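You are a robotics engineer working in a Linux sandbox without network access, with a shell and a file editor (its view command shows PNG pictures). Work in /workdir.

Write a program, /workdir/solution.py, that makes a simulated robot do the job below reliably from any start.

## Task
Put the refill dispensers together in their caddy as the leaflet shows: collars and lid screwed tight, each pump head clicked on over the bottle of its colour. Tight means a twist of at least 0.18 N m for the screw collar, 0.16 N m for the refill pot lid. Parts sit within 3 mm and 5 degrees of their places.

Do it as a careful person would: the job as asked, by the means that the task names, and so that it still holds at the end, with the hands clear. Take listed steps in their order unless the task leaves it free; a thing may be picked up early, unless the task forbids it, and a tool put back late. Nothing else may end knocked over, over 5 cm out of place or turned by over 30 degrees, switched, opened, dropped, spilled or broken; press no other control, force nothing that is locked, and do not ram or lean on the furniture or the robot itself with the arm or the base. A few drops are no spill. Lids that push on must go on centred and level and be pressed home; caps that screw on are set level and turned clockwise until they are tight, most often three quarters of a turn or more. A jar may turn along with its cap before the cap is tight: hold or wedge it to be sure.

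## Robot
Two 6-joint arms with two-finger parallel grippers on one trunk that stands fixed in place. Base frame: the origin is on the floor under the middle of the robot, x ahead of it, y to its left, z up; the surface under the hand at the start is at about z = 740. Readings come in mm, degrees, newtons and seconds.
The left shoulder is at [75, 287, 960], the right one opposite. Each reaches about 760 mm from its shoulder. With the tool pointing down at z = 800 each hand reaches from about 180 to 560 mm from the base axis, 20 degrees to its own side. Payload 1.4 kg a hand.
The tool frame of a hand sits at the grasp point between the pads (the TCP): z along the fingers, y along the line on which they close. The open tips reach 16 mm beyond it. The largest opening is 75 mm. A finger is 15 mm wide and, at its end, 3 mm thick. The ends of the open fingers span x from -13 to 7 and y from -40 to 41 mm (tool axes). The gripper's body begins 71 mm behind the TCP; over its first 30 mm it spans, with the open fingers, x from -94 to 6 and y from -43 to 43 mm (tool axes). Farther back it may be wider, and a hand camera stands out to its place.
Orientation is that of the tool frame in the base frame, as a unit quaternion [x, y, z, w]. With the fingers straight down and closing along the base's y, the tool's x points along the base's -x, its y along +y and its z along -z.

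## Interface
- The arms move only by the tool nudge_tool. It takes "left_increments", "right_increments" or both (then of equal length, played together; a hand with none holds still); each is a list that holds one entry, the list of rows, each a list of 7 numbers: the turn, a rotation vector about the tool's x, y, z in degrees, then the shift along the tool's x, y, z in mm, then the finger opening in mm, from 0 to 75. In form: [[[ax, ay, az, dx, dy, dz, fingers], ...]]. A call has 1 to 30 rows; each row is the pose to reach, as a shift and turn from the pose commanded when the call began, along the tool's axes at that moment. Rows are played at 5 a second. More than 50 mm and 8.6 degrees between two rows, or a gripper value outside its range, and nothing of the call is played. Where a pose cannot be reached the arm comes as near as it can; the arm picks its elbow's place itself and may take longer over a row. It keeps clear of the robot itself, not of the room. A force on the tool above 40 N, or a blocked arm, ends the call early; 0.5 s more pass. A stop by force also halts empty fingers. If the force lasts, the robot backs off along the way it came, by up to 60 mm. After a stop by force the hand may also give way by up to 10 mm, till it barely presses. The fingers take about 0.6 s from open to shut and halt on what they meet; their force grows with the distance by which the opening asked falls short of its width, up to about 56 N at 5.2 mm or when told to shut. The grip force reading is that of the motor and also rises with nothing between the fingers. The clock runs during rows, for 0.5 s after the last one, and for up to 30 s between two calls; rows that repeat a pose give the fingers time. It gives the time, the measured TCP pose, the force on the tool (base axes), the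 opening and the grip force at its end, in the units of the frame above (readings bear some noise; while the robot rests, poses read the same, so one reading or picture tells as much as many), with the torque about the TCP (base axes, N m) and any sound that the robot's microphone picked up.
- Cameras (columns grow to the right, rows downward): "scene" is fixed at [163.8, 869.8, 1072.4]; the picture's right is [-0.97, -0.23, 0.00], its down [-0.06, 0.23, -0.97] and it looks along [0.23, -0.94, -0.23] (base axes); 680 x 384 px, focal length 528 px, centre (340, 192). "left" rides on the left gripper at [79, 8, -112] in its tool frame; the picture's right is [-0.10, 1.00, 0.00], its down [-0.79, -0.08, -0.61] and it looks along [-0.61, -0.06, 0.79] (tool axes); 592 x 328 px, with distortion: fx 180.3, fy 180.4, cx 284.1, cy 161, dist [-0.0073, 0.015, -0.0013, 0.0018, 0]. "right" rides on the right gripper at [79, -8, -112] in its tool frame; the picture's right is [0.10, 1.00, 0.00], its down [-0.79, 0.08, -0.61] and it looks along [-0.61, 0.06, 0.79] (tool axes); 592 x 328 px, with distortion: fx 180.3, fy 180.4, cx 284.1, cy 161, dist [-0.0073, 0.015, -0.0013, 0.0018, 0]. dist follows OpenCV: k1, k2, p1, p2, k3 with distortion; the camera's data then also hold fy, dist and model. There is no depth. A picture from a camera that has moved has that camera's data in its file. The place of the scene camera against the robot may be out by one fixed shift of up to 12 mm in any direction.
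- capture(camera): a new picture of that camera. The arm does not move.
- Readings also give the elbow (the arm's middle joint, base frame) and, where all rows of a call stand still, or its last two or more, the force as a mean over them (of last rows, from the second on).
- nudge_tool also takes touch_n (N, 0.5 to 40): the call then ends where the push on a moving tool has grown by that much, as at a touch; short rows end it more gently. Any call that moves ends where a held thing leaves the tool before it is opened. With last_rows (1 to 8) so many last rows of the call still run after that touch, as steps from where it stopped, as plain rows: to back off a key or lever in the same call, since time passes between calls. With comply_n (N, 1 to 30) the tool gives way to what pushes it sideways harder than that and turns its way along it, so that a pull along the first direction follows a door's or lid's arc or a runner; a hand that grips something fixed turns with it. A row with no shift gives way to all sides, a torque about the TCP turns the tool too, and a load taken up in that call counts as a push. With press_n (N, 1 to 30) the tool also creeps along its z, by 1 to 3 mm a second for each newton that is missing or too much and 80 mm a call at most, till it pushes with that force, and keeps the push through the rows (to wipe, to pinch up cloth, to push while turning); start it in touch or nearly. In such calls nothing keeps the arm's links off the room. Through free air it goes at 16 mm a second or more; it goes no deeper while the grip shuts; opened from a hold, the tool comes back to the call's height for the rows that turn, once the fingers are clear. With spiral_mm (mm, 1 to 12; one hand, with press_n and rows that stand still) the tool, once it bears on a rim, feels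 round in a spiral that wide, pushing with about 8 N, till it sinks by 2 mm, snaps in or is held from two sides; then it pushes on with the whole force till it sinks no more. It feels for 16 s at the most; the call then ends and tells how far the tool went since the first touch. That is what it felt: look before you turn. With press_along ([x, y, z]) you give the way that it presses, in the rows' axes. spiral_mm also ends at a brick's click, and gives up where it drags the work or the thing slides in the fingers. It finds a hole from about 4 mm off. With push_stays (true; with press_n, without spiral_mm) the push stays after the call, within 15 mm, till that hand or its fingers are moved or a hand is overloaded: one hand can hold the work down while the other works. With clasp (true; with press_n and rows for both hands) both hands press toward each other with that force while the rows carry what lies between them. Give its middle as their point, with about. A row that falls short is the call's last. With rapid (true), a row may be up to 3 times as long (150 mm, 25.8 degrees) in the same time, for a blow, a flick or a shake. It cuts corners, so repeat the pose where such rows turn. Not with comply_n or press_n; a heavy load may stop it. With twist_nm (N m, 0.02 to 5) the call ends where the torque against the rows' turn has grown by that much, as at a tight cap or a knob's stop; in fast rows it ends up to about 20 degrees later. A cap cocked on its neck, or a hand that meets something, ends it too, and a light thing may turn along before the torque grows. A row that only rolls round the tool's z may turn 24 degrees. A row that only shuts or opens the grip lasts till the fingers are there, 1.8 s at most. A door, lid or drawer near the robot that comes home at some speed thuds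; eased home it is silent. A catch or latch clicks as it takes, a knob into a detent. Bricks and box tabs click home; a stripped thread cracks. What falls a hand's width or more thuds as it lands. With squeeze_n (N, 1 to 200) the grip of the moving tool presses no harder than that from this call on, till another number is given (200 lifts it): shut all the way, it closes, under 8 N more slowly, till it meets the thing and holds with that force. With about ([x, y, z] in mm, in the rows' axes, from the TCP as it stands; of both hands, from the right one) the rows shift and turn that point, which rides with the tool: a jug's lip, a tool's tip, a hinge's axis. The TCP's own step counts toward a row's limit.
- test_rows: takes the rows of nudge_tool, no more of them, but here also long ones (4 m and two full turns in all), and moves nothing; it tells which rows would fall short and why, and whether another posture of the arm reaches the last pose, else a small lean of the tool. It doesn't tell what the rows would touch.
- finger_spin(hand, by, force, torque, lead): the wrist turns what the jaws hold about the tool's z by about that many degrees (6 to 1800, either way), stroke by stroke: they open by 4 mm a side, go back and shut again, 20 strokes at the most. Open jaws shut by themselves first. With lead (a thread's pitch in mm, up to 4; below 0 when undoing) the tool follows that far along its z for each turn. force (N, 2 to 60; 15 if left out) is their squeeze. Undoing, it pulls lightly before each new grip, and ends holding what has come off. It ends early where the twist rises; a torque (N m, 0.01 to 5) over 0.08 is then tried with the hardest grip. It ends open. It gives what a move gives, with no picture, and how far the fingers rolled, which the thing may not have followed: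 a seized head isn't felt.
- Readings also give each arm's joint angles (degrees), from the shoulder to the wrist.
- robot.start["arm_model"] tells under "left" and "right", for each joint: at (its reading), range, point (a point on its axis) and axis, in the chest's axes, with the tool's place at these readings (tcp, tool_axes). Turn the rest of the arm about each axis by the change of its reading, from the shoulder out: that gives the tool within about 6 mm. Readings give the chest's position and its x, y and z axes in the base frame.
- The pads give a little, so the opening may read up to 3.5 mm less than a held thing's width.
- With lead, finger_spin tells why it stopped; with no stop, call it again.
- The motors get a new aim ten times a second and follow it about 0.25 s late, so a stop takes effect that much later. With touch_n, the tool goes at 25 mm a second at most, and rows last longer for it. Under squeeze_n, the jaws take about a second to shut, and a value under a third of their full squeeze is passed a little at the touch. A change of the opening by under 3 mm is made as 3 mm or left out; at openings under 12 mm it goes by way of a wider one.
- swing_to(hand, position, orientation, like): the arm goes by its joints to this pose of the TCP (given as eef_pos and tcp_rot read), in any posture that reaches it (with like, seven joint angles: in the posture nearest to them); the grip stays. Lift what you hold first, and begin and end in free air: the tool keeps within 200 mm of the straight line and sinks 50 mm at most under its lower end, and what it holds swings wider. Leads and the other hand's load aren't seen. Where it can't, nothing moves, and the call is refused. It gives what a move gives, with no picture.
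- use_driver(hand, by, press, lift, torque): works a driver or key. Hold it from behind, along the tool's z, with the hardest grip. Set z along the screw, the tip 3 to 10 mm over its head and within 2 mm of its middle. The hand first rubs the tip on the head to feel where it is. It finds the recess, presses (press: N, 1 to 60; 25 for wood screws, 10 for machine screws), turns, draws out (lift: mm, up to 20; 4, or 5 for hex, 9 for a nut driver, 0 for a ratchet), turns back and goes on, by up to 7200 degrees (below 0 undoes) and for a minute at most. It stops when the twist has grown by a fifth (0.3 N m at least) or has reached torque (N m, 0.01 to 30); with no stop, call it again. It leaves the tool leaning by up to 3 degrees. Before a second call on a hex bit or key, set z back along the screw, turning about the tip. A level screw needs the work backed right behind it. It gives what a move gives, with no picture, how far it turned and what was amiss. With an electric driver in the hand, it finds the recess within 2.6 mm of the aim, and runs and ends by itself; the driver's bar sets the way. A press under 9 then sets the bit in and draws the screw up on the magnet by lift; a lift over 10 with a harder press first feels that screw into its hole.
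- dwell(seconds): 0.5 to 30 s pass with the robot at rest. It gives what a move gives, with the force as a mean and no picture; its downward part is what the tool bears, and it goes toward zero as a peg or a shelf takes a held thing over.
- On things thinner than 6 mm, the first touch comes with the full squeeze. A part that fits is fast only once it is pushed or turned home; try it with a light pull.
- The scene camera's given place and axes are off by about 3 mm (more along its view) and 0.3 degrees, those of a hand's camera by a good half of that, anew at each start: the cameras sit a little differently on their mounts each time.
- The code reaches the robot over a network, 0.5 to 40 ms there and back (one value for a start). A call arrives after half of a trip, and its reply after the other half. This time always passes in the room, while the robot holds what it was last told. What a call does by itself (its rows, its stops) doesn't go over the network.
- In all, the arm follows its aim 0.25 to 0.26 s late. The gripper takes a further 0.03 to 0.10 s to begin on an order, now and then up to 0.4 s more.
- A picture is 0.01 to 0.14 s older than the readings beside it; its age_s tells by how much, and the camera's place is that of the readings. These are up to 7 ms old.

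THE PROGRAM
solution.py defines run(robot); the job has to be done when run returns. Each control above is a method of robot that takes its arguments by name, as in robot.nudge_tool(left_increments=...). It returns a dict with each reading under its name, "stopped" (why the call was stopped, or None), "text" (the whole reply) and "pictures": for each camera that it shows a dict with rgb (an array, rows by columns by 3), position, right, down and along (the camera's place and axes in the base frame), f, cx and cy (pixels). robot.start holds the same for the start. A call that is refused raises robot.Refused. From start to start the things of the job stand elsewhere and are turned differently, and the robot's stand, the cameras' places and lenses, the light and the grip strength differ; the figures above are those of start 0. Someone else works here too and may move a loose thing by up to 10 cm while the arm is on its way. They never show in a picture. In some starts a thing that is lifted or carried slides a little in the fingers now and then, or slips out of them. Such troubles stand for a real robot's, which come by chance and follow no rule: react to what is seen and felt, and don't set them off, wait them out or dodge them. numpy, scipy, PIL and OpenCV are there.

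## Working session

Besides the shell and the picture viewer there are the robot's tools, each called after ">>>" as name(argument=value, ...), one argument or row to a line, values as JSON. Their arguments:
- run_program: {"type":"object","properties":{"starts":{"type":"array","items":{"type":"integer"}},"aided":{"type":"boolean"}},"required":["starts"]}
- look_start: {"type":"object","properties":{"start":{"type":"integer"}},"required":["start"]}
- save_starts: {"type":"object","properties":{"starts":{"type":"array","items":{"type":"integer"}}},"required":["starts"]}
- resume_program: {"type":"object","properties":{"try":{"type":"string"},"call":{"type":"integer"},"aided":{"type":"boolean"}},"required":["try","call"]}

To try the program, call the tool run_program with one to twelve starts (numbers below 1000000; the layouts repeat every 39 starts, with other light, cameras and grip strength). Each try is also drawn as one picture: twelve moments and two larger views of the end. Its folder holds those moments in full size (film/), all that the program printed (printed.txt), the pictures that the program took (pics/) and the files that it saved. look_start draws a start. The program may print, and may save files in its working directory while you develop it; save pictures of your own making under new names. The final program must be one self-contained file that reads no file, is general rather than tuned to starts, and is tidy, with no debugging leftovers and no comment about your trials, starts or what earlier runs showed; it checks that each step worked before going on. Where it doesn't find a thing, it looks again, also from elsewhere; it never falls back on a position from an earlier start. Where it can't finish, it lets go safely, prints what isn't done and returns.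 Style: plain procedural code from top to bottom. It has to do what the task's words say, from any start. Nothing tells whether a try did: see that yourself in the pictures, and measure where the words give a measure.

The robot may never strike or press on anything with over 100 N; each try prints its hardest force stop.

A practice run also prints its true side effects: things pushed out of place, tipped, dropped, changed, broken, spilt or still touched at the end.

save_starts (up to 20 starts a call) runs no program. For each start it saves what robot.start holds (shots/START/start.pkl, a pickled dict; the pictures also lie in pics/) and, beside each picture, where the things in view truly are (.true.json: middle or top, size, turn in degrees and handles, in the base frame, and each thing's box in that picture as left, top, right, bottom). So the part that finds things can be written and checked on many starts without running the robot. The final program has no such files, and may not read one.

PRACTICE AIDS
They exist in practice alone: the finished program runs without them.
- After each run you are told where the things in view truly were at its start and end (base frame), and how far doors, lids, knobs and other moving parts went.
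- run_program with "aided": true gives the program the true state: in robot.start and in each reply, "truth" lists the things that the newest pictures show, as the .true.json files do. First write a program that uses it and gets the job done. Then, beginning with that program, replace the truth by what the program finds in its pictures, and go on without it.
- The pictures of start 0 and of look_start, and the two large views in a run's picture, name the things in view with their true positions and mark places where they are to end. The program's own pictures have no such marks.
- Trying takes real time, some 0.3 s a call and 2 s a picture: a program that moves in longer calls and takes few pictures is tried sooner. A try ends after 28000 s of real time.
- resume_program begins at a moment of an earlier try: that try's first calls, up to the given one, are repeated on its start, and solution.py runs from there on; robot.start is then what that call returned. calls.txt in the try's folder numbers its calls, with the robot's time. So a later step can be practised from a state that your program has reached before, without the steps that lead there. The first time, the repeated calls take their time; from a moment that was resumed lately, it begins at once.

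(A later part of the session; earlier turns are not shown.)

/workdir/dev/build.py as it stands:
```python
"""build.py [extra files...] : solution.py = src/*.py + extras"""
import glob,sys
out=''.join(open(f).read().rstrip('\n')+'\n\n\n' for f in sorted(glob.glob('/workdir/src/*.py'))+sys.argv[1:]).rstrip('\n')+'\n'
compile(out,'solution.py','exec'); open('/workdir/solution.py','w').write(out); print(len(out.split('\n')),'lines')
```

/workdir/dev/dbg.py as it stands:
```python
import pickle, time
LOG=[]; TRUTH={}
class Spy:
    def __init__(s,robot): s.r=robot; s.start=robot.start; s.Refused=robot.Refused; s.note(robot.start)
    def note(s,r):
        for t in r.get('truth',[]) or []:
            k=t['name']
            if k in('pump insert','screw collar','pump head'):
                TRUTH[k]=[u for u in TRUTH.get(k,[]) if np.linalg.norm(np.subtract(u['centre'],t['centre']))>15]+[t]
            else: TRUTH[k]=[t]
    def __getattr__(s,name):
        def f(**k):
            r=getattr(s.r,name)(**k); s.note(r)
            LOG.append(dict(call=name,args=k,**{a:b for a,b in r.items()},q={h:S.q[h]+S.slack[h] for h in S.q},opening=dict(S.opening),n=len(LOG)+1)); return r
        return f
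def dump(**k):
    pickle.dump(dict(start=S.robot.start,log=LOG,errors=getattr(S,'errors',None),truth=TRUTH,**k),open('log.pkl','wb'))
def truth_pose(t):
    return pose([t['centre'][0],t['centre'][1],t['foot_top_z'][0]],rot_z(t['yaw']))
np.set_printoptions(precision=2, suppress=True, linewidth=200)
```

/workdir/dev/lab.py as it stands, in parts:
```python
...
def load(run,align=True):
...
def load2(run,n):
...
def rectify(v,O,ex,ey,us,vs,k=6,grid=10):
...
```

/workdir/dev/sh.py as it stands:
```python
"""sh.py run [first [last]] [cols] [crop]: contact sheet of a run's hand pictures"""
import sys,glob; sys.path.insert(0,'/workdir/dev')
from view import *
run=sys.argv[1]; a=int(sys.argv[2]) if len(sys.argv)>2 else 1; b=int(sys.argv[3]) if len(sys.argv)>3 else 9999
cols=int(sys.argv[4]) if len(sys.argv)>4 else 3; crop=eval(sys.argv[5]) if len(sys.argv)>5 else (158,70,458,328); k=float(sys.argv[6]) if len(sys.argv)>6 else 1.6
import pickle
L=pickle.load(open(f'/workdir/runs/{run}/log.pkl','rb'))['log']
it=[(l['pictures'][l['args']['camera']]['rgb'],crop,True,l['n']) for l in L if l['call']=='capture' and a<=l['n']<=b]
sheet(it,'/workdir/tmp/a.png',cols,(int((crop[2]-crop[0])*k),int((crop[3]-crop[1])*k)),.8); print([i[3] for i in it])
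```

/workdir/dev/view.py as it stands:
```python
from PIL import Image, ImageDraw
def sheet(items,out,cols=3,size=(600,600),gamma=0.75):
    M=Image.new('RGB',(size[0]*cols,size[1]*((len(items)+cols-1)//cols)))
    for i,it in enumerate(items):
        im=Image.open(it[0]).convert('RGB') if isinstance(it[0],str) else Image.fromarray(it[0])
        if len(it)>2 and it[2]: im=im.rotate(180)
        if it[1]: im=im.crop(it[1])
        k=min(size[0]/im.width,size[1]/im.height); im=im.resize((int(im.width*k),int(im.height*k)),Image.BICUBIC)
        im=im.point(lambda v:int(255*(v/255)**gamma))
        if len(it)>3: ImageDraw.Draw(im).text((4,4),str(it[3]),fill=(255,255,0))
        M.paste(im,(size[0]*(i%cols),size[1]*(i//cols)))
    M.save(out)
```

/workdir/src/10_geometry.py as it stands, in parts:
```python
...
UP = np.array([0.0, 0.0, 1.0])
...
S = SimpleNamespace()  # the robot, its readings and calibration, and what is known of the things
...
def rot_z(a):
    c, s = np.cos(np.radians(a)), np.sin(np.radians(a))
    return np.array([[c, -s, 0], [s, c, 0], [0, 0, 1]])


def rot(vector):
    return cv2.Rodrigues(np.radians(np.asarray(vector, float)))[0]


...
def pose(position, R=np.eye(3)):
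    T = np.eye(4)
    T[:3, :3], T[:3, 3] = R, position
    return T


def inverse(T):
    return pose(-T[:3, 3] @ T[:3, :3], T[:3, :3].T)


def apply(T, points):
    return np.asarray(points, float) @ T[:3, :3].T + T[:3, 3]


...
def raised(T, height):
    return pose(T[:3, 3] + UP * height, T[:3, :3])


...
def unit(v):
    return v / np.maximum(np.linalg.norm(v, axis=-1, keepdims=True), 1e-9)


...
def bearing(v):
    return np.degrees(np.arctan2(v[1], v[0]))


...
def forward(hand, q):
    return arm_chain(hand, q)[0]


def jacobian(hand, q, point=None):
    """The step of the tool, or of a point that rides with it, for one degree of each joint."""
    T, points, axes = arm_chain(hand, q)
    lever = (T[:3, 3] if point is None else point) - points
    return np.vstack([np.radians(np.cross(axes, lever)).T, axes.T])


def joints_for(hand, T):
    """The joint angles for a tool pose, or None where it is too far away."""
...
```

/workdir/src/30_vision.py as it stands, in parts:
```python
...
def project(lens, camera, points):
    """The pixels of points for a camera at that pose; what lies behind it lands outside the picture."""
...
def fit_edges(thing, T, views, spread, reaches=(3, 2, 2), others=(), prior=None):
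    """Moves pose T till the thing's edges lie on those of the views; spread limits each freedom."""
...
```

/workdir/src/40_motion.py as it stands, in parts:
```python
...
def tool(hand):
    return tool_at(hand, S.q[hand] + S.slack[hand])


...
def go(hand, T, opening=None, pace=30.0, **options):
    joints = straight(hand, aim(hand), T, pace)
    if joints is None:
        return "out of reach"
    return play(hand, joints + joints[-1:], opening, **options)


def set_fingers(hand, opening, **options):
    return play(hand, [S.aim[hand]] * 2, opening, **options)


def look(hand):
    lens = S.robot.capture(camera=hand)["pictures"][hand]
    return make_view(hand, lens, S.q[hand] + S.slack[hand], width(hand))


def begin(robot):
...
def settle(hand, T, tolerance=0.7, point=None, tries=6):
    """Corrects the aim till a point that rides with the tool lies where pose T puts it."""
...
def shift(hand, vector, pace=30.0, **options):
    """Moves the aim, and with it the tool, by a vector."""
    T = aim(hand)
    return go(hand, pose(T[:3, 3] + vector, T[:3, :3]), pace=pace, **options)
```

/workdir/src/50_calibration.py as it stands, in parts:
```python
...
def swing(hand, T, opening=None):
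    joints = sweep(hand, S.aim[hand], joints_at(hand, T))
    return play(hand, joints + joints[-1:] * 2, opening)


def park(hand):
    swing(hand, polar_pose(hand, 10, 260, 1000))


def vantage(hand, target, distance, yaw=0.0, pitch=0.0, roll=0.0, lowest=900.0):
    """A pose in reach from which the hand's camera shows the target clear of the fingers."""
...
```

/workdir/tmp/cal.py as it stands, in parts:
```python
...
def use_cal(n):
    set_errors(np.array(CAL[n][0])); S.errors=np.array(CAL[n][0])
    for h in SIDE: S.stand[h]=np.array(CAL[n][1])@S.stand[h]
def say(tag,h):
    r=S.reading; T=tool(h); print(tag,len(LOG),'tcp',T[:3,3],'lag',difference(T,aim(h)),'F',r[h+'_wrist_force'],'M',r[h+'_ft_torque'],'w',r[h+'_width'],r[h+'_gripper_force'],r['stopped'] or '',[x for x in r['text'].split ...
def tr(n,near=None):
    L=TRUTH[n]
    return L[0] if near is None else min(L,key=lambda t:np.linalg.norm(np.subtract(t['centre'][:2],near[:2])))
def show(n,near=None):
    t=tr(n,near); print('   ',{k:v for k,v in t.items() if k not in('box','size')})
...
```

View /workdir/tmp/a.png

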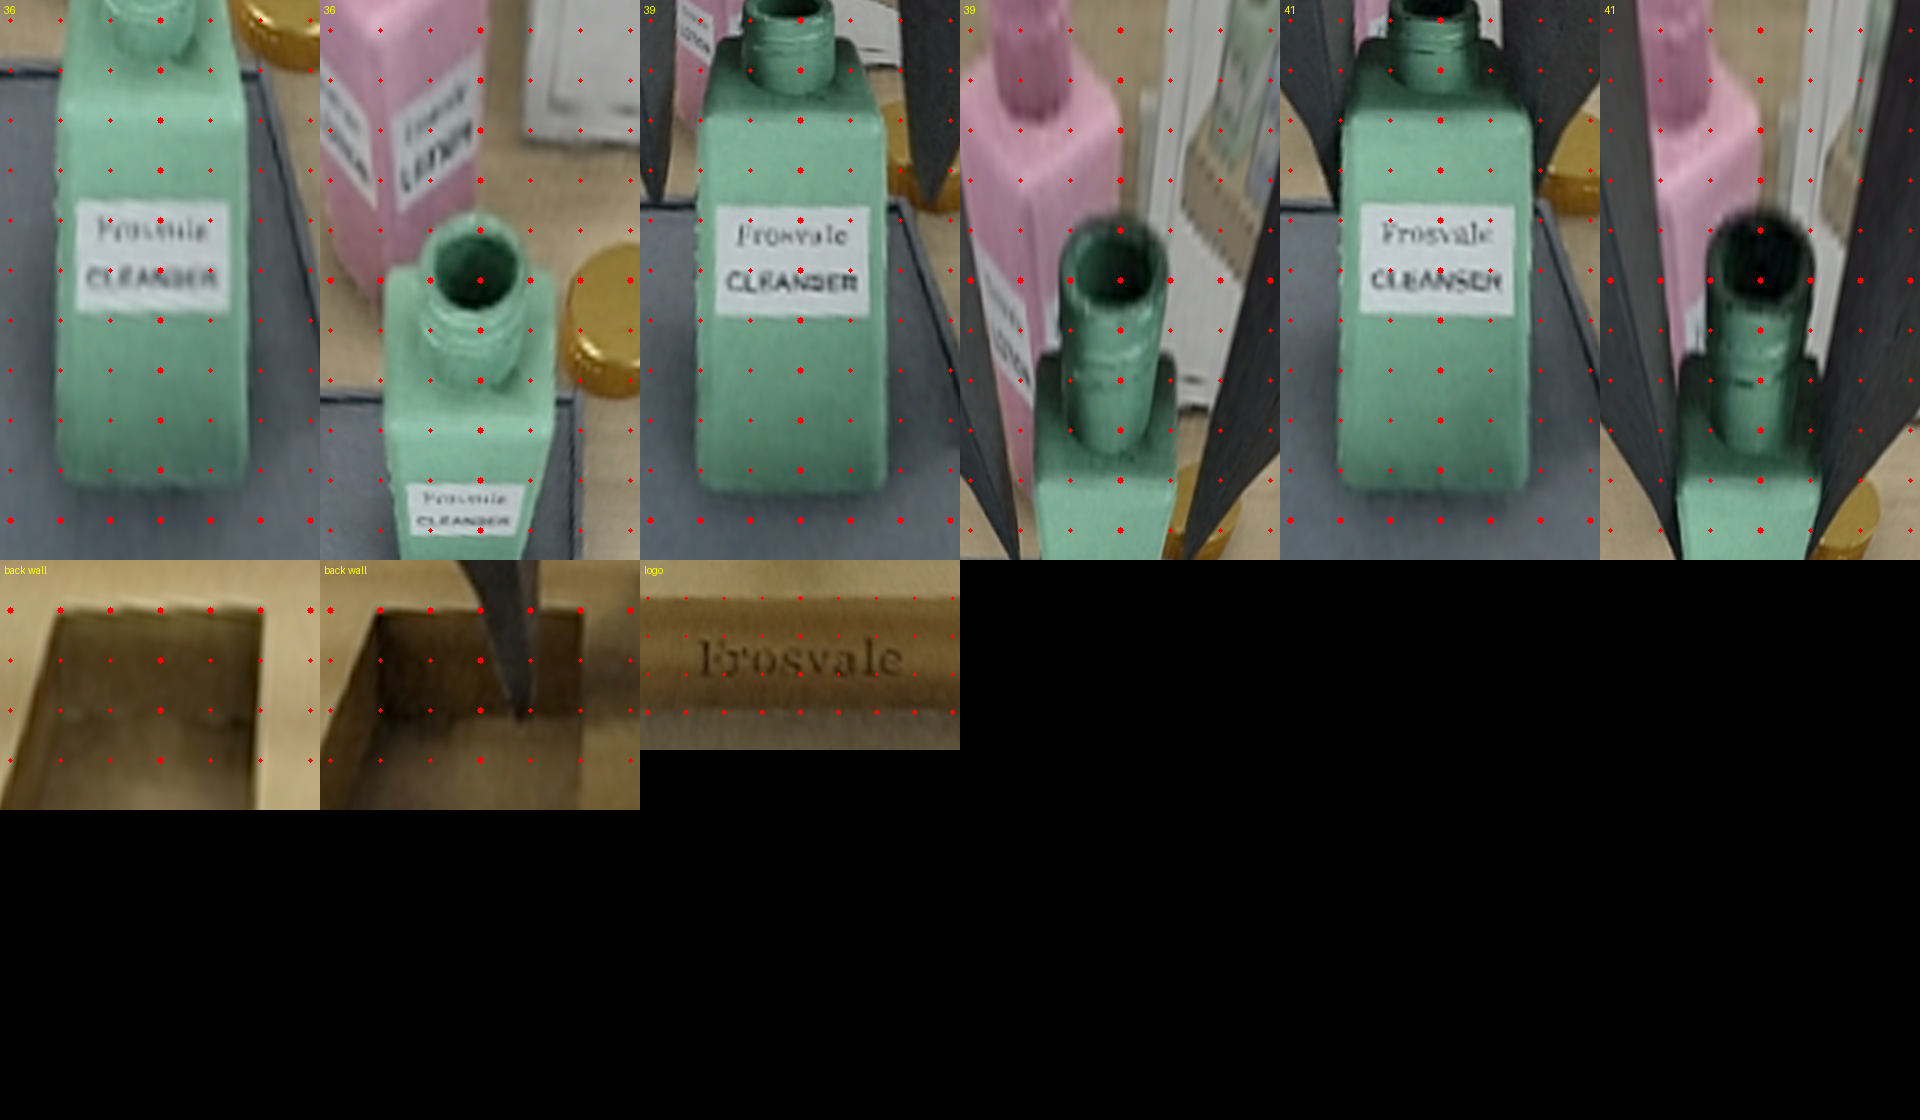

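```bash
cd /workdir; cat > dev/x1.py <<'E'
def run(robot):
    begin(Spy(robot)); use_cal(5); h='left'; S.opening[h]=0
    try:
        look(h); t=tr('cleanser dispenser'); held=inverse(tool(h))@pose([458,284,841.3],np.eye(3))
        C=pose([333,63,740],rot_z(-49)); first=True
        for dx,dy,a in ((0,0,0),(2,0,0),(0,2,0),(-3,0,0),(0,-3,0),(3,3,0),(0,0,4),(5,0,0),(0,5,0),(0,0,0)):
            P=C@pose([-93,0,30])@pose([0,0,0]); P=P@pose([dx,dy,0],rot_z(a))
            G=P@inverse(held)
            if first: swing(h,raised(G,60)); first=False
            go(h,raised(G,12)); v=look(h); f=fit_edges(SimpleNamespace(kind='caddy'),C,[v],[5,5,.5,.2,.2,3],(4,3,2,2)); C=pose([*f.T[:2,3],740],rot_z(bearing(f.T[:,0]))); print(f.match,f.count,C[:3,3])
            P=C@pose([-93+dx,dy,30],rot_z(a)); G=P@inverse(held)
            go(h,raised(G,5),pace=8); e=settle(h,raised(G,5),point=held[:3,3]); look(h); t=tr('cleanser dispenser')
            print('---',dx,dy,a,'settle',e,'foot in pocket frame',apply(inverse(C@pose([-93,0,30])),(tool(h)@held)[:3,3]))
            shift(h,-UP*20,pace=5); say('a',h); shift(h,-UP*20,pace=5); say('b',h); look(h); show('cleanser dispenser'); show('bottle caddy')
            print('   foot',apply(inverse(C@pose([-93,0,30])),(tool(h)@held)[:3,3]))
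            if (dx,dy,a)==(0,0,0) and len(LOG)>40: break
            shift(h,UP*50,pace=8)
        set_fingers(h,52); shift(h,UP*70); look(h); show('cleanser dispenser')
    finally: dump()
E
python3 dev/build.py dev/dbg.py dev/cal.py dev/x1.py
```

```text
700 lines
```

>>> resume_program(
  try="008_start5",
  call=42,
  aided=true,
)

```text
start 5: the program ran to its end; ended at 197 s after 125 calls; force stops 0; side effects: none; picture: runs/009_start5/film.png
truly, at the start (base frame, mm): bottle caddy middle [443.0, 62.0, 755.0], turned -95.0 degrees; cleanser dispenser middle [460.0, 285.0, 795.0], turned -90.0 degrees; pump insert middle [480.0, -135.0, 812.0], turned -90.0 degrees; toner dispenser middle [460.0, 415.0, 795.0], turned -90.0 degrees; pump insert middle [480.0, -205.0, 812.0], turned -90.0 degrees; lotion dispenser middle [571.0, 306.0, 787.0], turned 39.0 degrees; pump insert middle [480.0, -275.0, 812.0], turned -90.0 degrees; refill pot middle [389.0, 383.0, 776.0], turned 100.0 degrees; screw collar middle [410.0, -135.0, 756.0], turned -90.0 degrees; pump head middle [375.0, -203.0, 757.0], turned 147.0 degrees; screw collar middle [435.0, -201.0, 756.0], turned -96.0 degrees; pump head middle [347.0, -275.0, 757.0], turned -90.0 degrees; screw collar middle [423.0, -284.0, 756.0], turned 42.0 degrees; pump head middle [303.0, -174.0, 749.0], turned 61.0 degrees; refill pot lid middle [541.0, 226.0, 748.0], turned -99.0 degrees; bottle board middle [415.0, 350.0, 745.0], turned -90.0 degrees
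truly, at the end (base frame, mm): bottle caddy middle [333.0, 63.0, 755.0], turned -50.0 degrees; cleanser dispenser middle [270.0, 135.0, 790.0], turned -141.0 degrees; pump insert middle [480.0, -135.0, 812.0], turned -90.0 degrees; toner dispenser middle [460.0, 415.0, 795.0], turned -90.0 degrees; pump insert middle [480.0, -205.0, 812.0], turned -90.0 degrees; lotion dispenser middle [571.0, 306.0, 787.0], turned 39.0 degrees; pump insert middle [480.0, -275.0, 812.0], turned -90.0 degrees; refill pot middle [389.0, 383.0, 776.0], turned 100.0 degrees; screw collar middle [410.0, -135.0, 756.0], turned -90.0 degrees; pump head middle [375.0, -203.0, 757.0], turned 147.0 degrees; screw collar middle [435.0, -201.0, 756.0], turned -96.0 degrees; pump head middle [347.0, -275.0, 757.0], turned -90.0 degrees; screw collar middle [423.0, -284.0, 756.0], turned 42.0 degrees; pump head middle [303.0, -174.0, 749.0], turned 61.0 degrees; refill pot lid middle [541.0, 226.0, 748.0], turned -99.0 degrees; bottle board middle [415.0, 350.0, 745.0], turned -90.0 degrees
39.4 25.0  []
b 86 tcp [272.93 137.34 806.45] lag [ 3.95  0.35 10.26 -0.12 -0.45  0.39] F [-0.5, 0.6, 6.8] M [0.29, 0.29, -0.03] w 39.4 24.9  []
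    {'name': 'cleanser dispenser', 'centre': [273.0, 136.0, 806.0], 'yaw': -135.0, 'tilt': 66, 'foot_top_z': [769.0, 844.0]}
    {'name': 'bottle caddy', 'centre': [333.0, 63.0, 755.0], 'yaw': -50.0, 'tilt': 0, 'foot_top_z': [740.0, 770.0]}
   foot [  2.47   1.01 -28.75]
0.5054884520004572 137 [332.17  63.86 740.  ]
--- 5 0 0 settle 0.5544503743140778 foot in pocket frame [4.97 0.55 4.95]
a 95 tcp [275.1  134.07 820.66] lag [ 3.42  0.47  5.71  0.09 -0.91 -0.02] F [-0.3, 0.3, 0.6] M [0.04, 0.0, 0.02] w 39.4 24.8  []
b 96 tcp [277.13 132.33 807.05] lag [ 5.46 -1.28 12.11 -0.09 -0.96  0.15] F [-1.4, 0.6, 8.3] M [0.33, 0.27, 0.0] w 39.4 25.4  []
    {'name': 'cleanser dispenser', 'centre': [277.0, 131.0, 806.0], 'yaw': -139.0, 'tilt': 66, 'foot_top_z': [769.0, 844.0]}
    {'name': 'bottle caddy', 'centre': [333.0, 63.0, 755.0], 'yaw': -50.0, 'tilt': 0, 'foot_top_z': [740.0, 770.0]}
   foot [  9.04   0.81 -28.15]
0.40708479049403545 136 [331.35  62.75 740.  ]
--- 0 5 0 settle 0.7206969761832261 foot in pocket frame [0.04 4.99 4.28]
a 109 tcp [275.85 140.96 821.66] lag [ 3.13 -0.36  5.56 -0.12 -0.71  0.1 ] F [-0.8, 0.5, 0.1] M [0.04, 0.03, 0.0] w 39.4 25.1  []
b 110 tcp [276.4  140.75 806.79] lag [ 3.69 -0.58 10.7  -0.21 -0.83  0.11] F [-0.3, 0.5, 7.2] M [0.3, 0.3, 0.04] w 39.4 25.3  []
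    {'name': 'cleanser dispenser', 'centre': [276.0, 139.0, 806.0], 'yaw': -140.0, 'tilt': 66, 'foot_top_z': [769.0, 843.0]}
    {'name': 'bottle caddy', 'centre': [333.0, 63.0, 755.0], 'yaw': -50.0, 'tilt': 0, 'foot_top_z': [740.0, 770.0]}
   foot [  1.84   5.53 -28.39]
0.41547666184333765 137 [331.25  63.23 740.  ]
--- 0 0 0 settle 0.6927563049142462 foot in pocket frame [-0.25 -0.12  4.36]
a 120 tcp [271.92 138.1  821.18] lag [ 3.17 -0.02  5.39 -0.41 -0.5  -0.19] F [-2.4, 0.8, 0.7] M [0.03, 0.04, 0.05] w 39.4 25.0  []
b 121 tcp [272.05 138.4  805.78] lag [ 3.32  0.27 10.   -0.1  -0.39 -0.04] F [-0.6, 0.8, 6.6] M [0.1, 0.14, 0.0] w 39.4 25.1  []
    {'name': 'cleanser dispenser', 'centre': [272.0, 137.0, 805.0], 'yaw': -140.0, 'tilt': 67, 'foot_top_z': [768.0, 842.0]}
    {'name': 'bottle caddy', 'centre': [333.0, 63.0, 755.0], 'yaw': -50.0, 'tilt': 0, 'foot_top_z': [740.0, 770.0]}
   foot [  0.68   0.89 -29.44]
    {'name': 'cleanser dispenser', 'centre': [270.0, 135.0, 790.0], 'yaw': -141.0, 'tilt': 90, 'foot_top_z': [770.0, 810.0]}
```

```bash
cd /workdir; head -32 runs/009_start5/printed.txt | cut -c1-200; python3 dev/sh.py 009_start5 1 32
```

```text
0.5913041394387956 133 [331.85  63.76 740.  ]
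--- 0 0 0 settle 0.6474736939885202 foot in pocket frame [-0.23  0.6   5.09]
a 10 tcp [272.1  139.06 833.32] lag [ 2.98  0.72 16.45  0.04 -1.02  0.03] F [-3.6, 2.8, 15.0] M [0.1, -0.03, -0.01] w 39.6 21.7  []
b 11 tcp [288.57 122.72 826.06] lag [ 19.46 -15.64  29.19  -3.71  -4.31  -0.38] F [-3.6, 1.5, 19.5] M [0.43, 0.09, 0.06] w 39.6 27.6  []
    {'name': 'cleanser dispenser', 'centre': [289.0, 119.0, 820.0], 'yaw': -141.0, 'tilt': 23, 'foot_top_z': [768.0, 871.0]}
    {'name': 'bottle caddy', 'centre': [333.0, 63.0, 755.0], 'yaw': -49.0, 'tilt': 0, 'foot_top_z': [740.0, 770.0]}
   foot [29.53  3.18 -8.55]
0.4438083833137583 136 [332.05  63.2  740.  ]
--- 2 0 0 settle 0.7969454026018147 foot in pocket frame [ 1.96 -0.16  4.22]
a 24 tcp [273.68 135.63 821.81] lag [ 2.35  0.55  4.97  0.12 -0.41  0.18] F [0.3, -0.1, 0.8] M [-0.02, 0.02, 0.0] w 39.4 25.3  []
b 25 tcp [283.4  125.17 810.37] lag [12.09 -9.92 13.54 -2.3  -2.28  0.26] F [0.1, -1.2, 6.8] M [0.19, 0.21, 0.06] w 39.4 24.8  []
    {'name': 'cleanser dispenser', 'centre': [283.0, 122.0, 804.0], 'yaw': -140.0, 'tilt': 28, 'foot_top_z': [753.0, 855.0]}
    {'name': 'bottle caddy', 'centre': [333.0, 63.0, 755.0], 'yaw': -49.0, 'tilt': 0, 'foot_top_z': [740.0, 770.0]}
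   foot [ 21.12   0.42 -24.57]
0.44728686332207435 139 [331.05  62.71 740.  ]
--- 0 2 0 settle 0.6984040038699616 foot in pocket frame [-0.05  2.04  4.3 ]
a 37 tcp [273.79 138.47 826.25] lag [ 3.14 -0.29  9.73 -0.03 -0.74 -0.08] F [-1.2, 0.9, 5.3] M [0.17, 0.08, 0.0] w 39.4 25.3  []
b 38 tcp [285.26 127.78 815.94] lag [ 14.63 -11.    19.43  -2.51  -3.12   0.12] F [-0.4, -0.5, 11.7] M [0.29, 0.25, 0.03] w 39.4 25.6  []
    {'name': 'cleanser dispenser', 'centre': [285.0, 125.0, 814.0], 'yaw': -141.0, 'tilt': 49, 'foot_top_z': [768.0, 860.0]}
    {'name': 'bottle caddy', 'centre': [333.0, 63.0, 755.0], 'yaw': -50.0, 'tilt': 0, 'foot_top_z': [740.0, 770.0]}
   foot [ 21.11   4.6  -18.95]
0.47844130186639316 141 [331.59  63.91 740.  ]
--- -3 0 0 settle 0.753862566043705 foot in pocket frame [-3.28  0.18  4.32]
a 51 tcp [269.38 140.55 822.4 ] lag [ 2.37  0.16  4.68 -0.07 -0.62  0.03] F [-0.4, 0.5, 0.9] M [0.01, 0.02, 0.02] w 39.4 25.4  []
b 52 tcp [272.79 137.24 809.74] lag [ 5.8  -3.16 12.02 -0.68 -1.03  0.13] F [-0.8, -1.0, 9.3] M [0.29, 0.29, 0.03] w 39.4 25.4  []
    {'name': 'cleanser dispenser', 'centre': [273.0, 136.0, 809.0], 'yaw': -139.0, 'tilt': 60, 'foot_top_z': [768.0, 850.0]}
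    {'name': 'bottle caddy', 'centre': [333.0, 63.0, 755.0], 'yaw': -50.0, 'tilt': 0, 'foot_top_z': [740.0, 770.0]}
   foot [  3.66   1.17 -25.4 ]
0.45735272954616135 140 [332.69  63.87 740.  ]
--- 0 -3 0 settle 0.3828991775319568 foot in pocket frame [ 0.06 -2.63  4.92]
a 61 tcp [269.91 136.11 820.59] lag [ 2.99 -0.58  5.01 -0.27 -0.35  0.15] F [0.6, 0.2, 1.0] M [0.0, 0.03, -0.06] w 39.4 25.5  []
b 62 tcp [271.18 134.91 807.55] lag [ 4.28 -1.8  11.98 -0.43 -0.68  0.2 ] F [-0.3, 0.8, 8.5] M [0.27, 0.31, -0.02] w 39.4 25.4  []
[1, 4, 9, 12, 15, 23, 26, 29]
```

View /workdir/tmp/a.png

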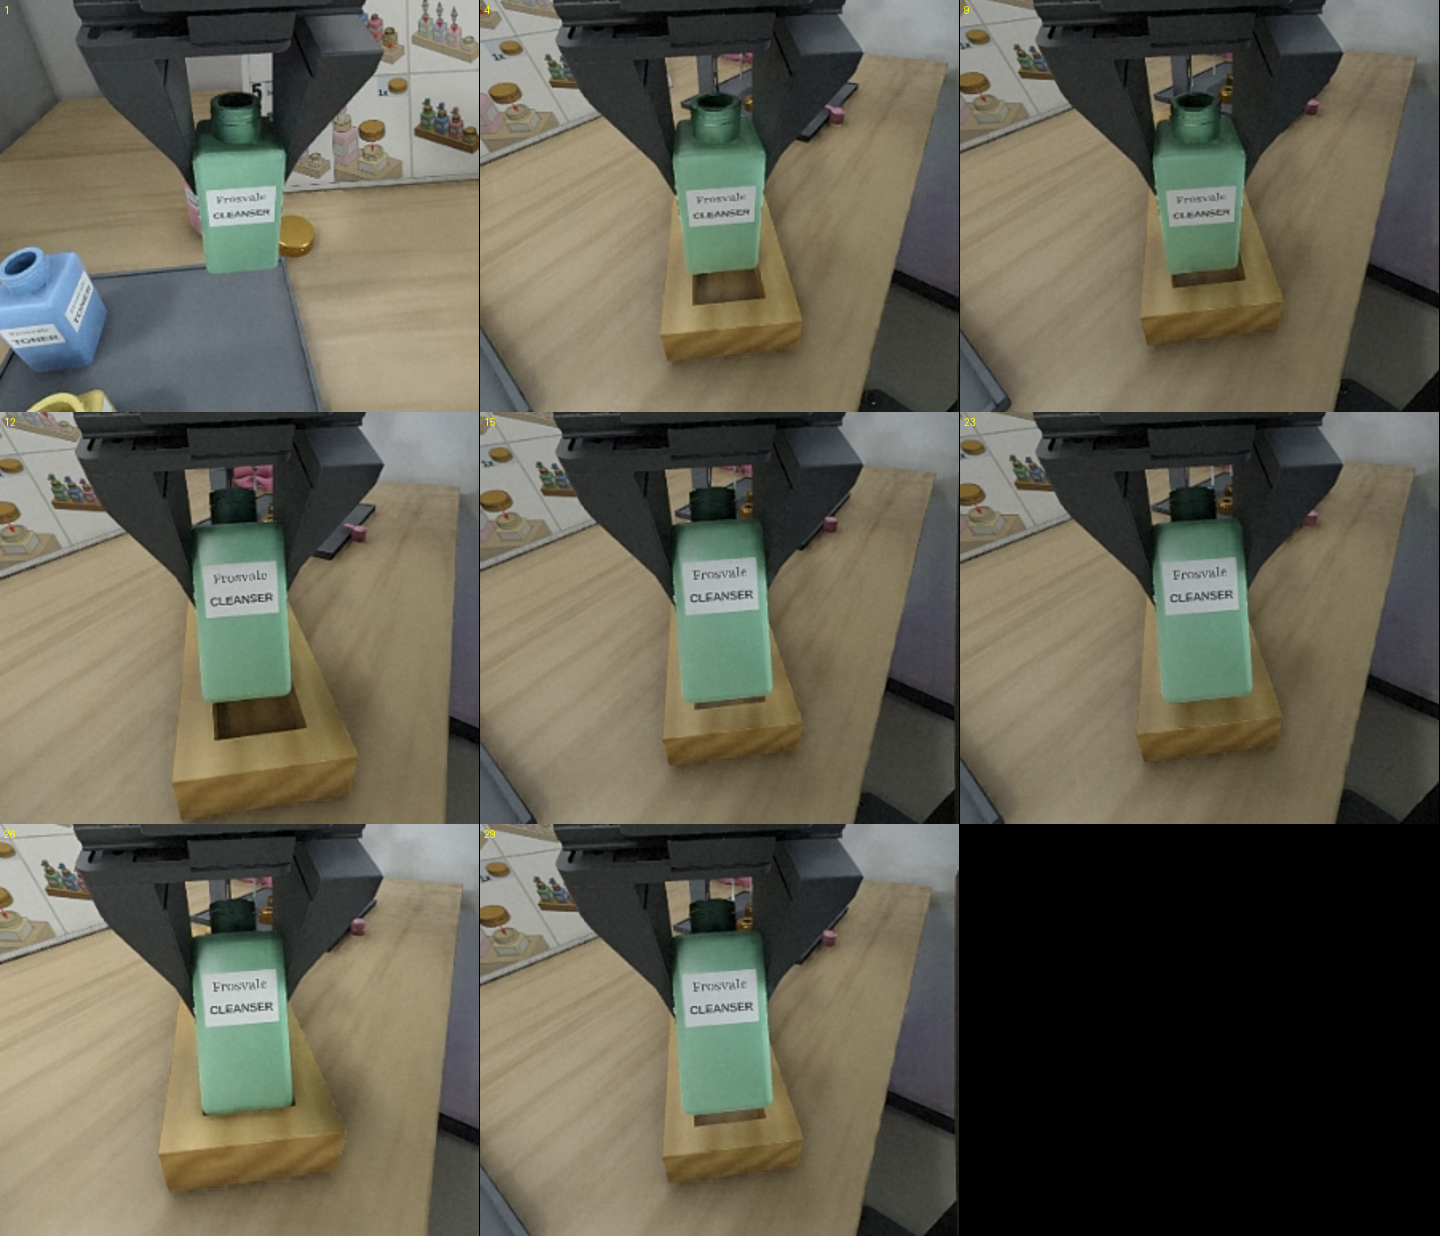

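```bash
cd /workdir; export OMP_NUM_THREADS=1 OPENBLAS_NUM_THREADS=1; cat > tmp/a.py <<'E'
exec(open('dev/lab.py').read())
h='left'; X=[];Y=[]
cmd=None
for run,last in (('008_start5',42),('009_start5',999)):
    D=pickle.load(open(f'runs/{run}/log.pkl','rb'))
    if cmd is None: cmd=forward(h,np.delete(D['start'][h+'_joint angles'],2))
    for l in D['log'][:last]:
        if l['call']!='nudge_tool' or h+'_increments' not in l['args']: continue
        r=l['args'][h+'_increments'][0][-1]; cmd=cmd@pose(r[3:6],rot(r[:3]))
        q=np.delete(l[h+'_joint angles'],2); J=jacobian(h,q); J[:3]*=180/np.pi/1000
        tau=J.T@np.r_[l[h+'_wrist_force'],l[h+'_ft_torque']]
        X.append(q-joints_for(h,cmd)); Y.append(tau)
X=np.array(X);Y=np.array(Y)
for j in range(6):
    A=np.c_[X[:,j],np.ones(len(X))]; c=np.linalg.lstsq(A,Y[:,j],rcond=None)[0]; print(j,c,'Nm/deg; resid',(Y[:,j]-A@c).std(),'lag sd',X[:,j].std(),abs(X[:,j]).max())
for x,y in list(zip(X,Y))[30:62]: print(x,y)
E
python3 tmp/a.py
```

```text
0 [0.09 0.03] Nm/deg; resid 0.1831751977826624 lag sd 0.1341649656192259 0.34760642014290255
1 [1.15 0.08] Nm/deg; resid 0.3780257781660764 lag sd 0.7491979455265588 3.6177647157291597
2 [1.15 0.1 ] Nm/deg; resid 0.6039927320306449 lag sd 0.4442070632302524 2.331864434399705
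3 [0.2  0.04] Nm/deg; resid 0.380769029107199 lag sd 0.6980821765291482 3.218467689714359
4 [ 0.03 -0.  ] Nm/deg; resid 0.09669653520538066 lag sd 0.2767126883450717 0.8887875220039092
5 [0.09 0.01] Nm/deg; resid 0.04730713872702986 lag sd 0.2038611796283471 0.5947521443984733
[ 0.03 -0.27 -0.1   0.   -0.02 -0.01] [-0.24  0.08  0.18  0.12  0.11 -0.02]
[ 0.03 -0.17  0.1  -0.1   0.08 -0.01] [-0.08 -0.18 -0.4  -0.24 -0.02  0.03]
[-0.07  0.47  0.56 -0.41  0.08 -0.01] [ 0.15  0.63  0.29 -0.13 -0.05  0.02]
[ 0.19  0.69 -0.38  0.14  0.34  0.44] [-0.07 -0.17 -0.61 -0.35  0.02 -0.01]
[ 0.24  0.    0.08 -0.13  0.42  0.39] [ 0.15 -0.21 -0.29 -0.04 -0.14  0.07]
[ 0.27 -0.02 -0.08 -0.07  0.53  0.37] [ 0.04 -0.11  0.07  0.16  0.03  0.02]
[0.09 0.03 0.1  0.07 0.36 0.12] [-0.18 -0.15 -0.03  0.07  0.14 -0.07]
[-0.06 -0.05  0.09  0.12  0.34 -0.02] [ 0.25  0.06  0.44  0.34 -0.14  0.1 ]
[-0.06 -0.14  0.19 -0.01  0.31 -0.18] [-0.11 -0.2  -0.35 -0.14  0.09 -0.04]
[ 0.02 -2.33 -1.15  3.22  0.3  -0.1 ] [ 0.02 -3.11 -1.86  0.51 -0.    0.01]
[-0.   -3.62 -2.33  0.78 -0.8  -0.12] [ 0.25 -4.44 -3.18  0.01 -0.06  0.06]
[-0.35  0.46  0.3  -0.24 -0.89 -0.37] [-0.11  0.42  0.05 -0.29  0.04  0.02]
[-0.32  0.13  0.46 -0.05 -0.4  -0.12] [-0.02  0.53  0.75  0.28 -0.02 -0.03]
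[-0.17 -0.15  0.16 -0.07 -0.29  0.02] [-0.09 -0.17 -0.24 -0.08  0.04 -0.01]
[-0.17 -0.44  0.27 -0.05 -0.24  0.03] [-0.08 -0.18 -0.38 -0.19  0.04 -0.03]
[-0.17 -0.39  0.3   0.03  0.02 -0.12] [-0.01  0.16  0.71  0.48  0.01  0.01]
[-0.11 -0.45  0.31  0.12  0.18 -0.13] [ 0.01  0.18  0.29  0.1   0.02 -0.03]
[-0.16 -0.41  0.32  0.11  0.04 -0.09] [ 0.49  1.26  1.83  0.61 -0.26  0.12]
[-0.12 -0.09  0.25  0.13  0.08 -0.08] [-0.    0.13  0.55  0.38  0.01  0.04]
[-0.07  0.11  0.14  0.17  0.12 -0.07] [ 0.05  0.22  0.85  0.57 -0.06  0.05]
[ 0.01 -0.15 -0.28  0.65  0.02  0.11] [-0.03 -0.24 -0.3  -0.1  -0.01  0.  ]
[ 0.08 -1.09 -1.14 -0.55 -0.69  0.49] [ 0.19 -1.64 -1.66 -0.27 -0.16  0.11]
[ 0.04  0.3   0.43 -0.33 -0.27  0.04] [-0.13  0.18  0.13 -0.08  0.06 -0.04]
[ 0.08  0.23 -0.14  0.1  -0.51  0.04] [ 0.09 -0.07 -0.57 -0.43 -0.11 -0.03]
[-0.04 -0.39 -0.2   0.65 -0.35  0.41] [ 0.29 -0.01 -0.05 -0.01 -0.22  0.04]
[-0.03 -0.44 -0.05  0.48 -0.4   0.07] [ 0.21 -0.37 -0.52 -0.17 -0.19  0.09]
[-0.32 -0.47  0.13  0.19 -0.44 -0.41] [ 0.23 -0.06  0.01  0.1  -0.15  0.04]
[-0.21 -0.26  0.17  0.02 -0.09 -0.2 ] [ 0.19  0.32  0.84  0.47 -0.14  0.06]
[ 0.03 -0.13  0.18  0.07  0.12  0.03] [ 0.07  1.01  2.51  1.32 -0.04  0.12]
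[0.12 0.02 0.16 0.01 0.34 0.31] [-0.03  0.46  1.04  0.54  0.   -0.  ]
[ 0.   -0.96 -0.67  1.62  0.03 -0.11] [ 0.01 -0.95 -0.5   0.31  0.05  0.  ]
[ 0.08 -2.14 -1.54  0.16 -0.38  0.27] [ 0.15 -2.72 -2.46 -0.26 -0.11  0.07]
```

```bash
cd /workdir
cat > dev/x1.py <<'E'
def run(robot):
    begin(Spy(robot)); use_cal(5)
    try:
        for h,items in (('left',[((460,285,800),905,((0,20),(-45,20),(40,20),(0,45),(-30,0))),((389,383,780),880,((0,20),(-45,20),(40,20),(0,45),(20,0))),((541,226,750),870,((0,25),(-45,25),(-20,40)))]),
                        ('right',[((410,-135,757),790,((-10,15),(-50,15),(0,35),(30,10))),((347,-275,757),790,((0,10),(-50,10),(50,10),(0,35),(90,10))),((480,-205,845),885,((0,20),(-45,20),(40,20),(0,45),(0,60)))])):
            park('right' if h=='left' else 'left')
            for p,low,vs in items:
                for yaw,pitch in vs:
                    T=vantage(h,np.array(p,float),150,yaw,pitch,lowest=low if pitch<50 else low+25)
                    if low<860: swing(h,pose([*T[:2,3],860],T[:3,:3]),75); go(h,T)
                    else: swing(h,T,75)
                    set_fingers(h,75); look(h); print(len(LOG),p,T[:3,3])
                    if low<860: go(h,pose([*T[:2,3],860],T[:3,:3]))
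                if low<860: go(h,pose([*T[:2,3],900],T[:3,:3]))
    finally: dump()
E
python3 dev/build.py dev/dbg.py dev/cal.py dev/x1.py
```

```text
696 lines
```

>>> run_program(
  starts=[5],
  aided=true,
)

```text
start 5: the program ran to its end; ended at 153 s after 103 calls; force stops 0; side effects: none; picture: runs/010_start5/film.png
truly, at the start (base frame, mm): bottle caddy middle [443.0, 62.0, 755.0], turned -95.0 degrees; cleanser dispenser middle [460.0, 285.0, 795.0], turned -90.0 degrees; pump insert middle [480.0, -135.0, 812.0], turned -90.0 degrees; toner dispenser middle [460.0, 415.0, 795.0], turned -90.0 degrees; pump insert middle [480.0, -205.0, 812.0], turned -90.0 degrees; lotion dispenser middle [571.0, 306.0, 787.0], turned 39.0 degrees; pump insert middle [480.0, -275.0, 812.0], turned -90.0 degrees; refill pot middle [389.0, 383.0, 776.0], turned 100.0 degrees; screw collar middle [410.0, -135.0, 756.0], turned -90.0 degrees; pump head middle [375.0, -203.0, 757.0], turned 147.0 degrees; screw collar middle [435.0, -201.0, 756.0], turned -96.0 degrees; pump head middle [347.0, -275.0, 757.0], turned -90.0 degrees; screw collar middle [423.0, -284.0, 756.0], turned 42.0 degrees; pump head middle [303.0, -174.0, 749.0], turned 61.0 degrees; refill pot lid middle [541.0, 226.0, 748.0], turned -99.0 degrees; bottle board middle [415.0, 350.0, 745.0], turned -90.0 degrees
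truly, at the end (base frame, mm): bottle caddy middle [443.0, 62.0, 755.0], turned -95.0 degrees; cleanser dispenser middle [460.0, 285.0, 795.0], turned -90.0 degrees; pump insert middle [481.0, -135.0, 812.0], turned -90.0 degrees; toner dispenser middle [460.0, 415.0, 795.0], turned -90.0 degrees; pump insert middle [480.0, -205.0, 812.0], turned -90.0 degrees; lotion dispenser middle [571.0, 306.0, 787.0], turned 39.0 degrees; pump insert middle [480.0, -275.0, 812.0], turned -90.0 degrees; refill pot middle [389.0, 383.0, 776.0], turned 100.0 degrees; screw collar middle [411.0, -135.0, 756.0], turned -90.0 degrees; pump head middle [375.0, -203.0, 757.0], turned 147.0 degrees; screw collar middle [436.0, -201.0, 756.0], turned -96.0 degrees; pump head middle [347.0, -275.0, 757.0], turned -90.0 degrees; screw collar middle [423.0, -284.0, 756.0], turned 42.0 degrees; pump head middle [303.0, -174.0, 749.0], turned 62.0 degrees; refill pot lid middle [541.0, 226.0, 748.0], turned -99.0 degrees; pump board middle [416.0, -205.0, 789.0], turned -90.0 degrees
4 (460, 285, 800) [478.57 276.97 905.  ]
7 (460, 285, 800) [467.45 266.19 905.  ]
10 (460, 285, 800) [479.39 290.79 905.  ]
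13 (460, 285, 800) [460.71 277.64 905.  ]
16 (460, 285, 800) [482.14 262.43 905.  ]
19 (389, 383, 780) [409.08 380.51 880.  ]
22 (389, 383, 780) [401.44 367.04 880.  ]
25 (389, 383, 780) [405.98 394.   880.  ]
28 (389, 383, 780) [391.75 376.14 880.  ]
31 (389, 383, 780) [418.57 394.21 880.  ]
34 (541, 226, 750) [555.17 216.41 870.  ]
37 (541, 226, 750) [544.24 209.19 870.  ]
40 (541, 226, 750) [541.59 217.32 870.  ]
45 (410, -135, 757) [ 424.41 -124.91  796.77]
50 (410, -135, 757) [ 427.53 -136.53  796.77]
55 (410, -135, 757) [ 409.23 -128.78  800.03]
60 (410, -135, 757) [ 416.49 -115.21  795.18]
66 (347, -275, 757) [ 366.37 -267.34  795.18]
71 (347, -275, 757) [ 365.32 -284.91  795.18]
76 (347, -275, 757) [ 353.58 -255.24  795.18]
81 (347, -275, 757) [ 348.43 -268.9   800.03]
86 (347, -275, 757) [ 339.34 -255.63  795.18]
91 (480, -205, 845) [ 491.39 -196.32  886.06]
94 (480, -205, 845) [ 494.19 -206.92  886.06]
97 (480, -205, 845) [ 483.15 -191.03  886.06]
100 (480, -205, 845) [ 473.28 -200.42  887.72]
103 (480, -205, 845) [ 462.68 -202.82  910.  ]
```

```bash
cd /workdir; export OMP_NUM_THREADS=1 OPENBLAS_NUM_THREADS=1; cat >> dev/lab.py <<'E'
def facing(v,p,us,vs,k=6,grid=10):
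    d=unit((np.array(p,float)-v.camera[:3,3])*[1,1,0]); return rectify(v,p,np.cross(d,UP),UP,us,vs,k,grid)
def zoom(v,p,half=40,k=5):
    u=project(v.lens,v.camera,np.array([p],float))[0]; im=cv2.getRectSubPix(v.lens['rgb'],(2*half,2*half),tuple(map(float,np.round(u)+.5)))
    return cv2.resize(im[::-1,::-1],None,fx=k,fy=k,interpolation=cv2.INTER_CUBIC)
E
cat > tmp/a.py <<'E'
exec(open('dev/lab.py').read())
D,V=load2('010_start5',5)
o=[(zoom(V[n],p,h,4),None,False,n) for n,p,h in [(10,(460,285,800),55),(13,(460,285,800),55),(19,(389,383,780),42),(22,(389,383,780),42),(28,(389,383,780),42),(40,(541,226,750),40),
 (45,(410,-135,757),30),(55,(410,-135,757),30),(60,(410,-135,757),30),(66,(347,-275,757),30),(71,(347,-275,757),30),(81,(347,-275,757),30),(86,(347,-275,757),30),(91,(480,-205,835),55),(94,(480,-205,835),55),(100,(480,-205,830),65),(103,(480,-205,830),65),(103,(480,-205,855),30)]]
sheet(o,'tmp/a.png',6,(320,320),.8)
E
python3 tmp/a.py
```

```text
(no output)
```

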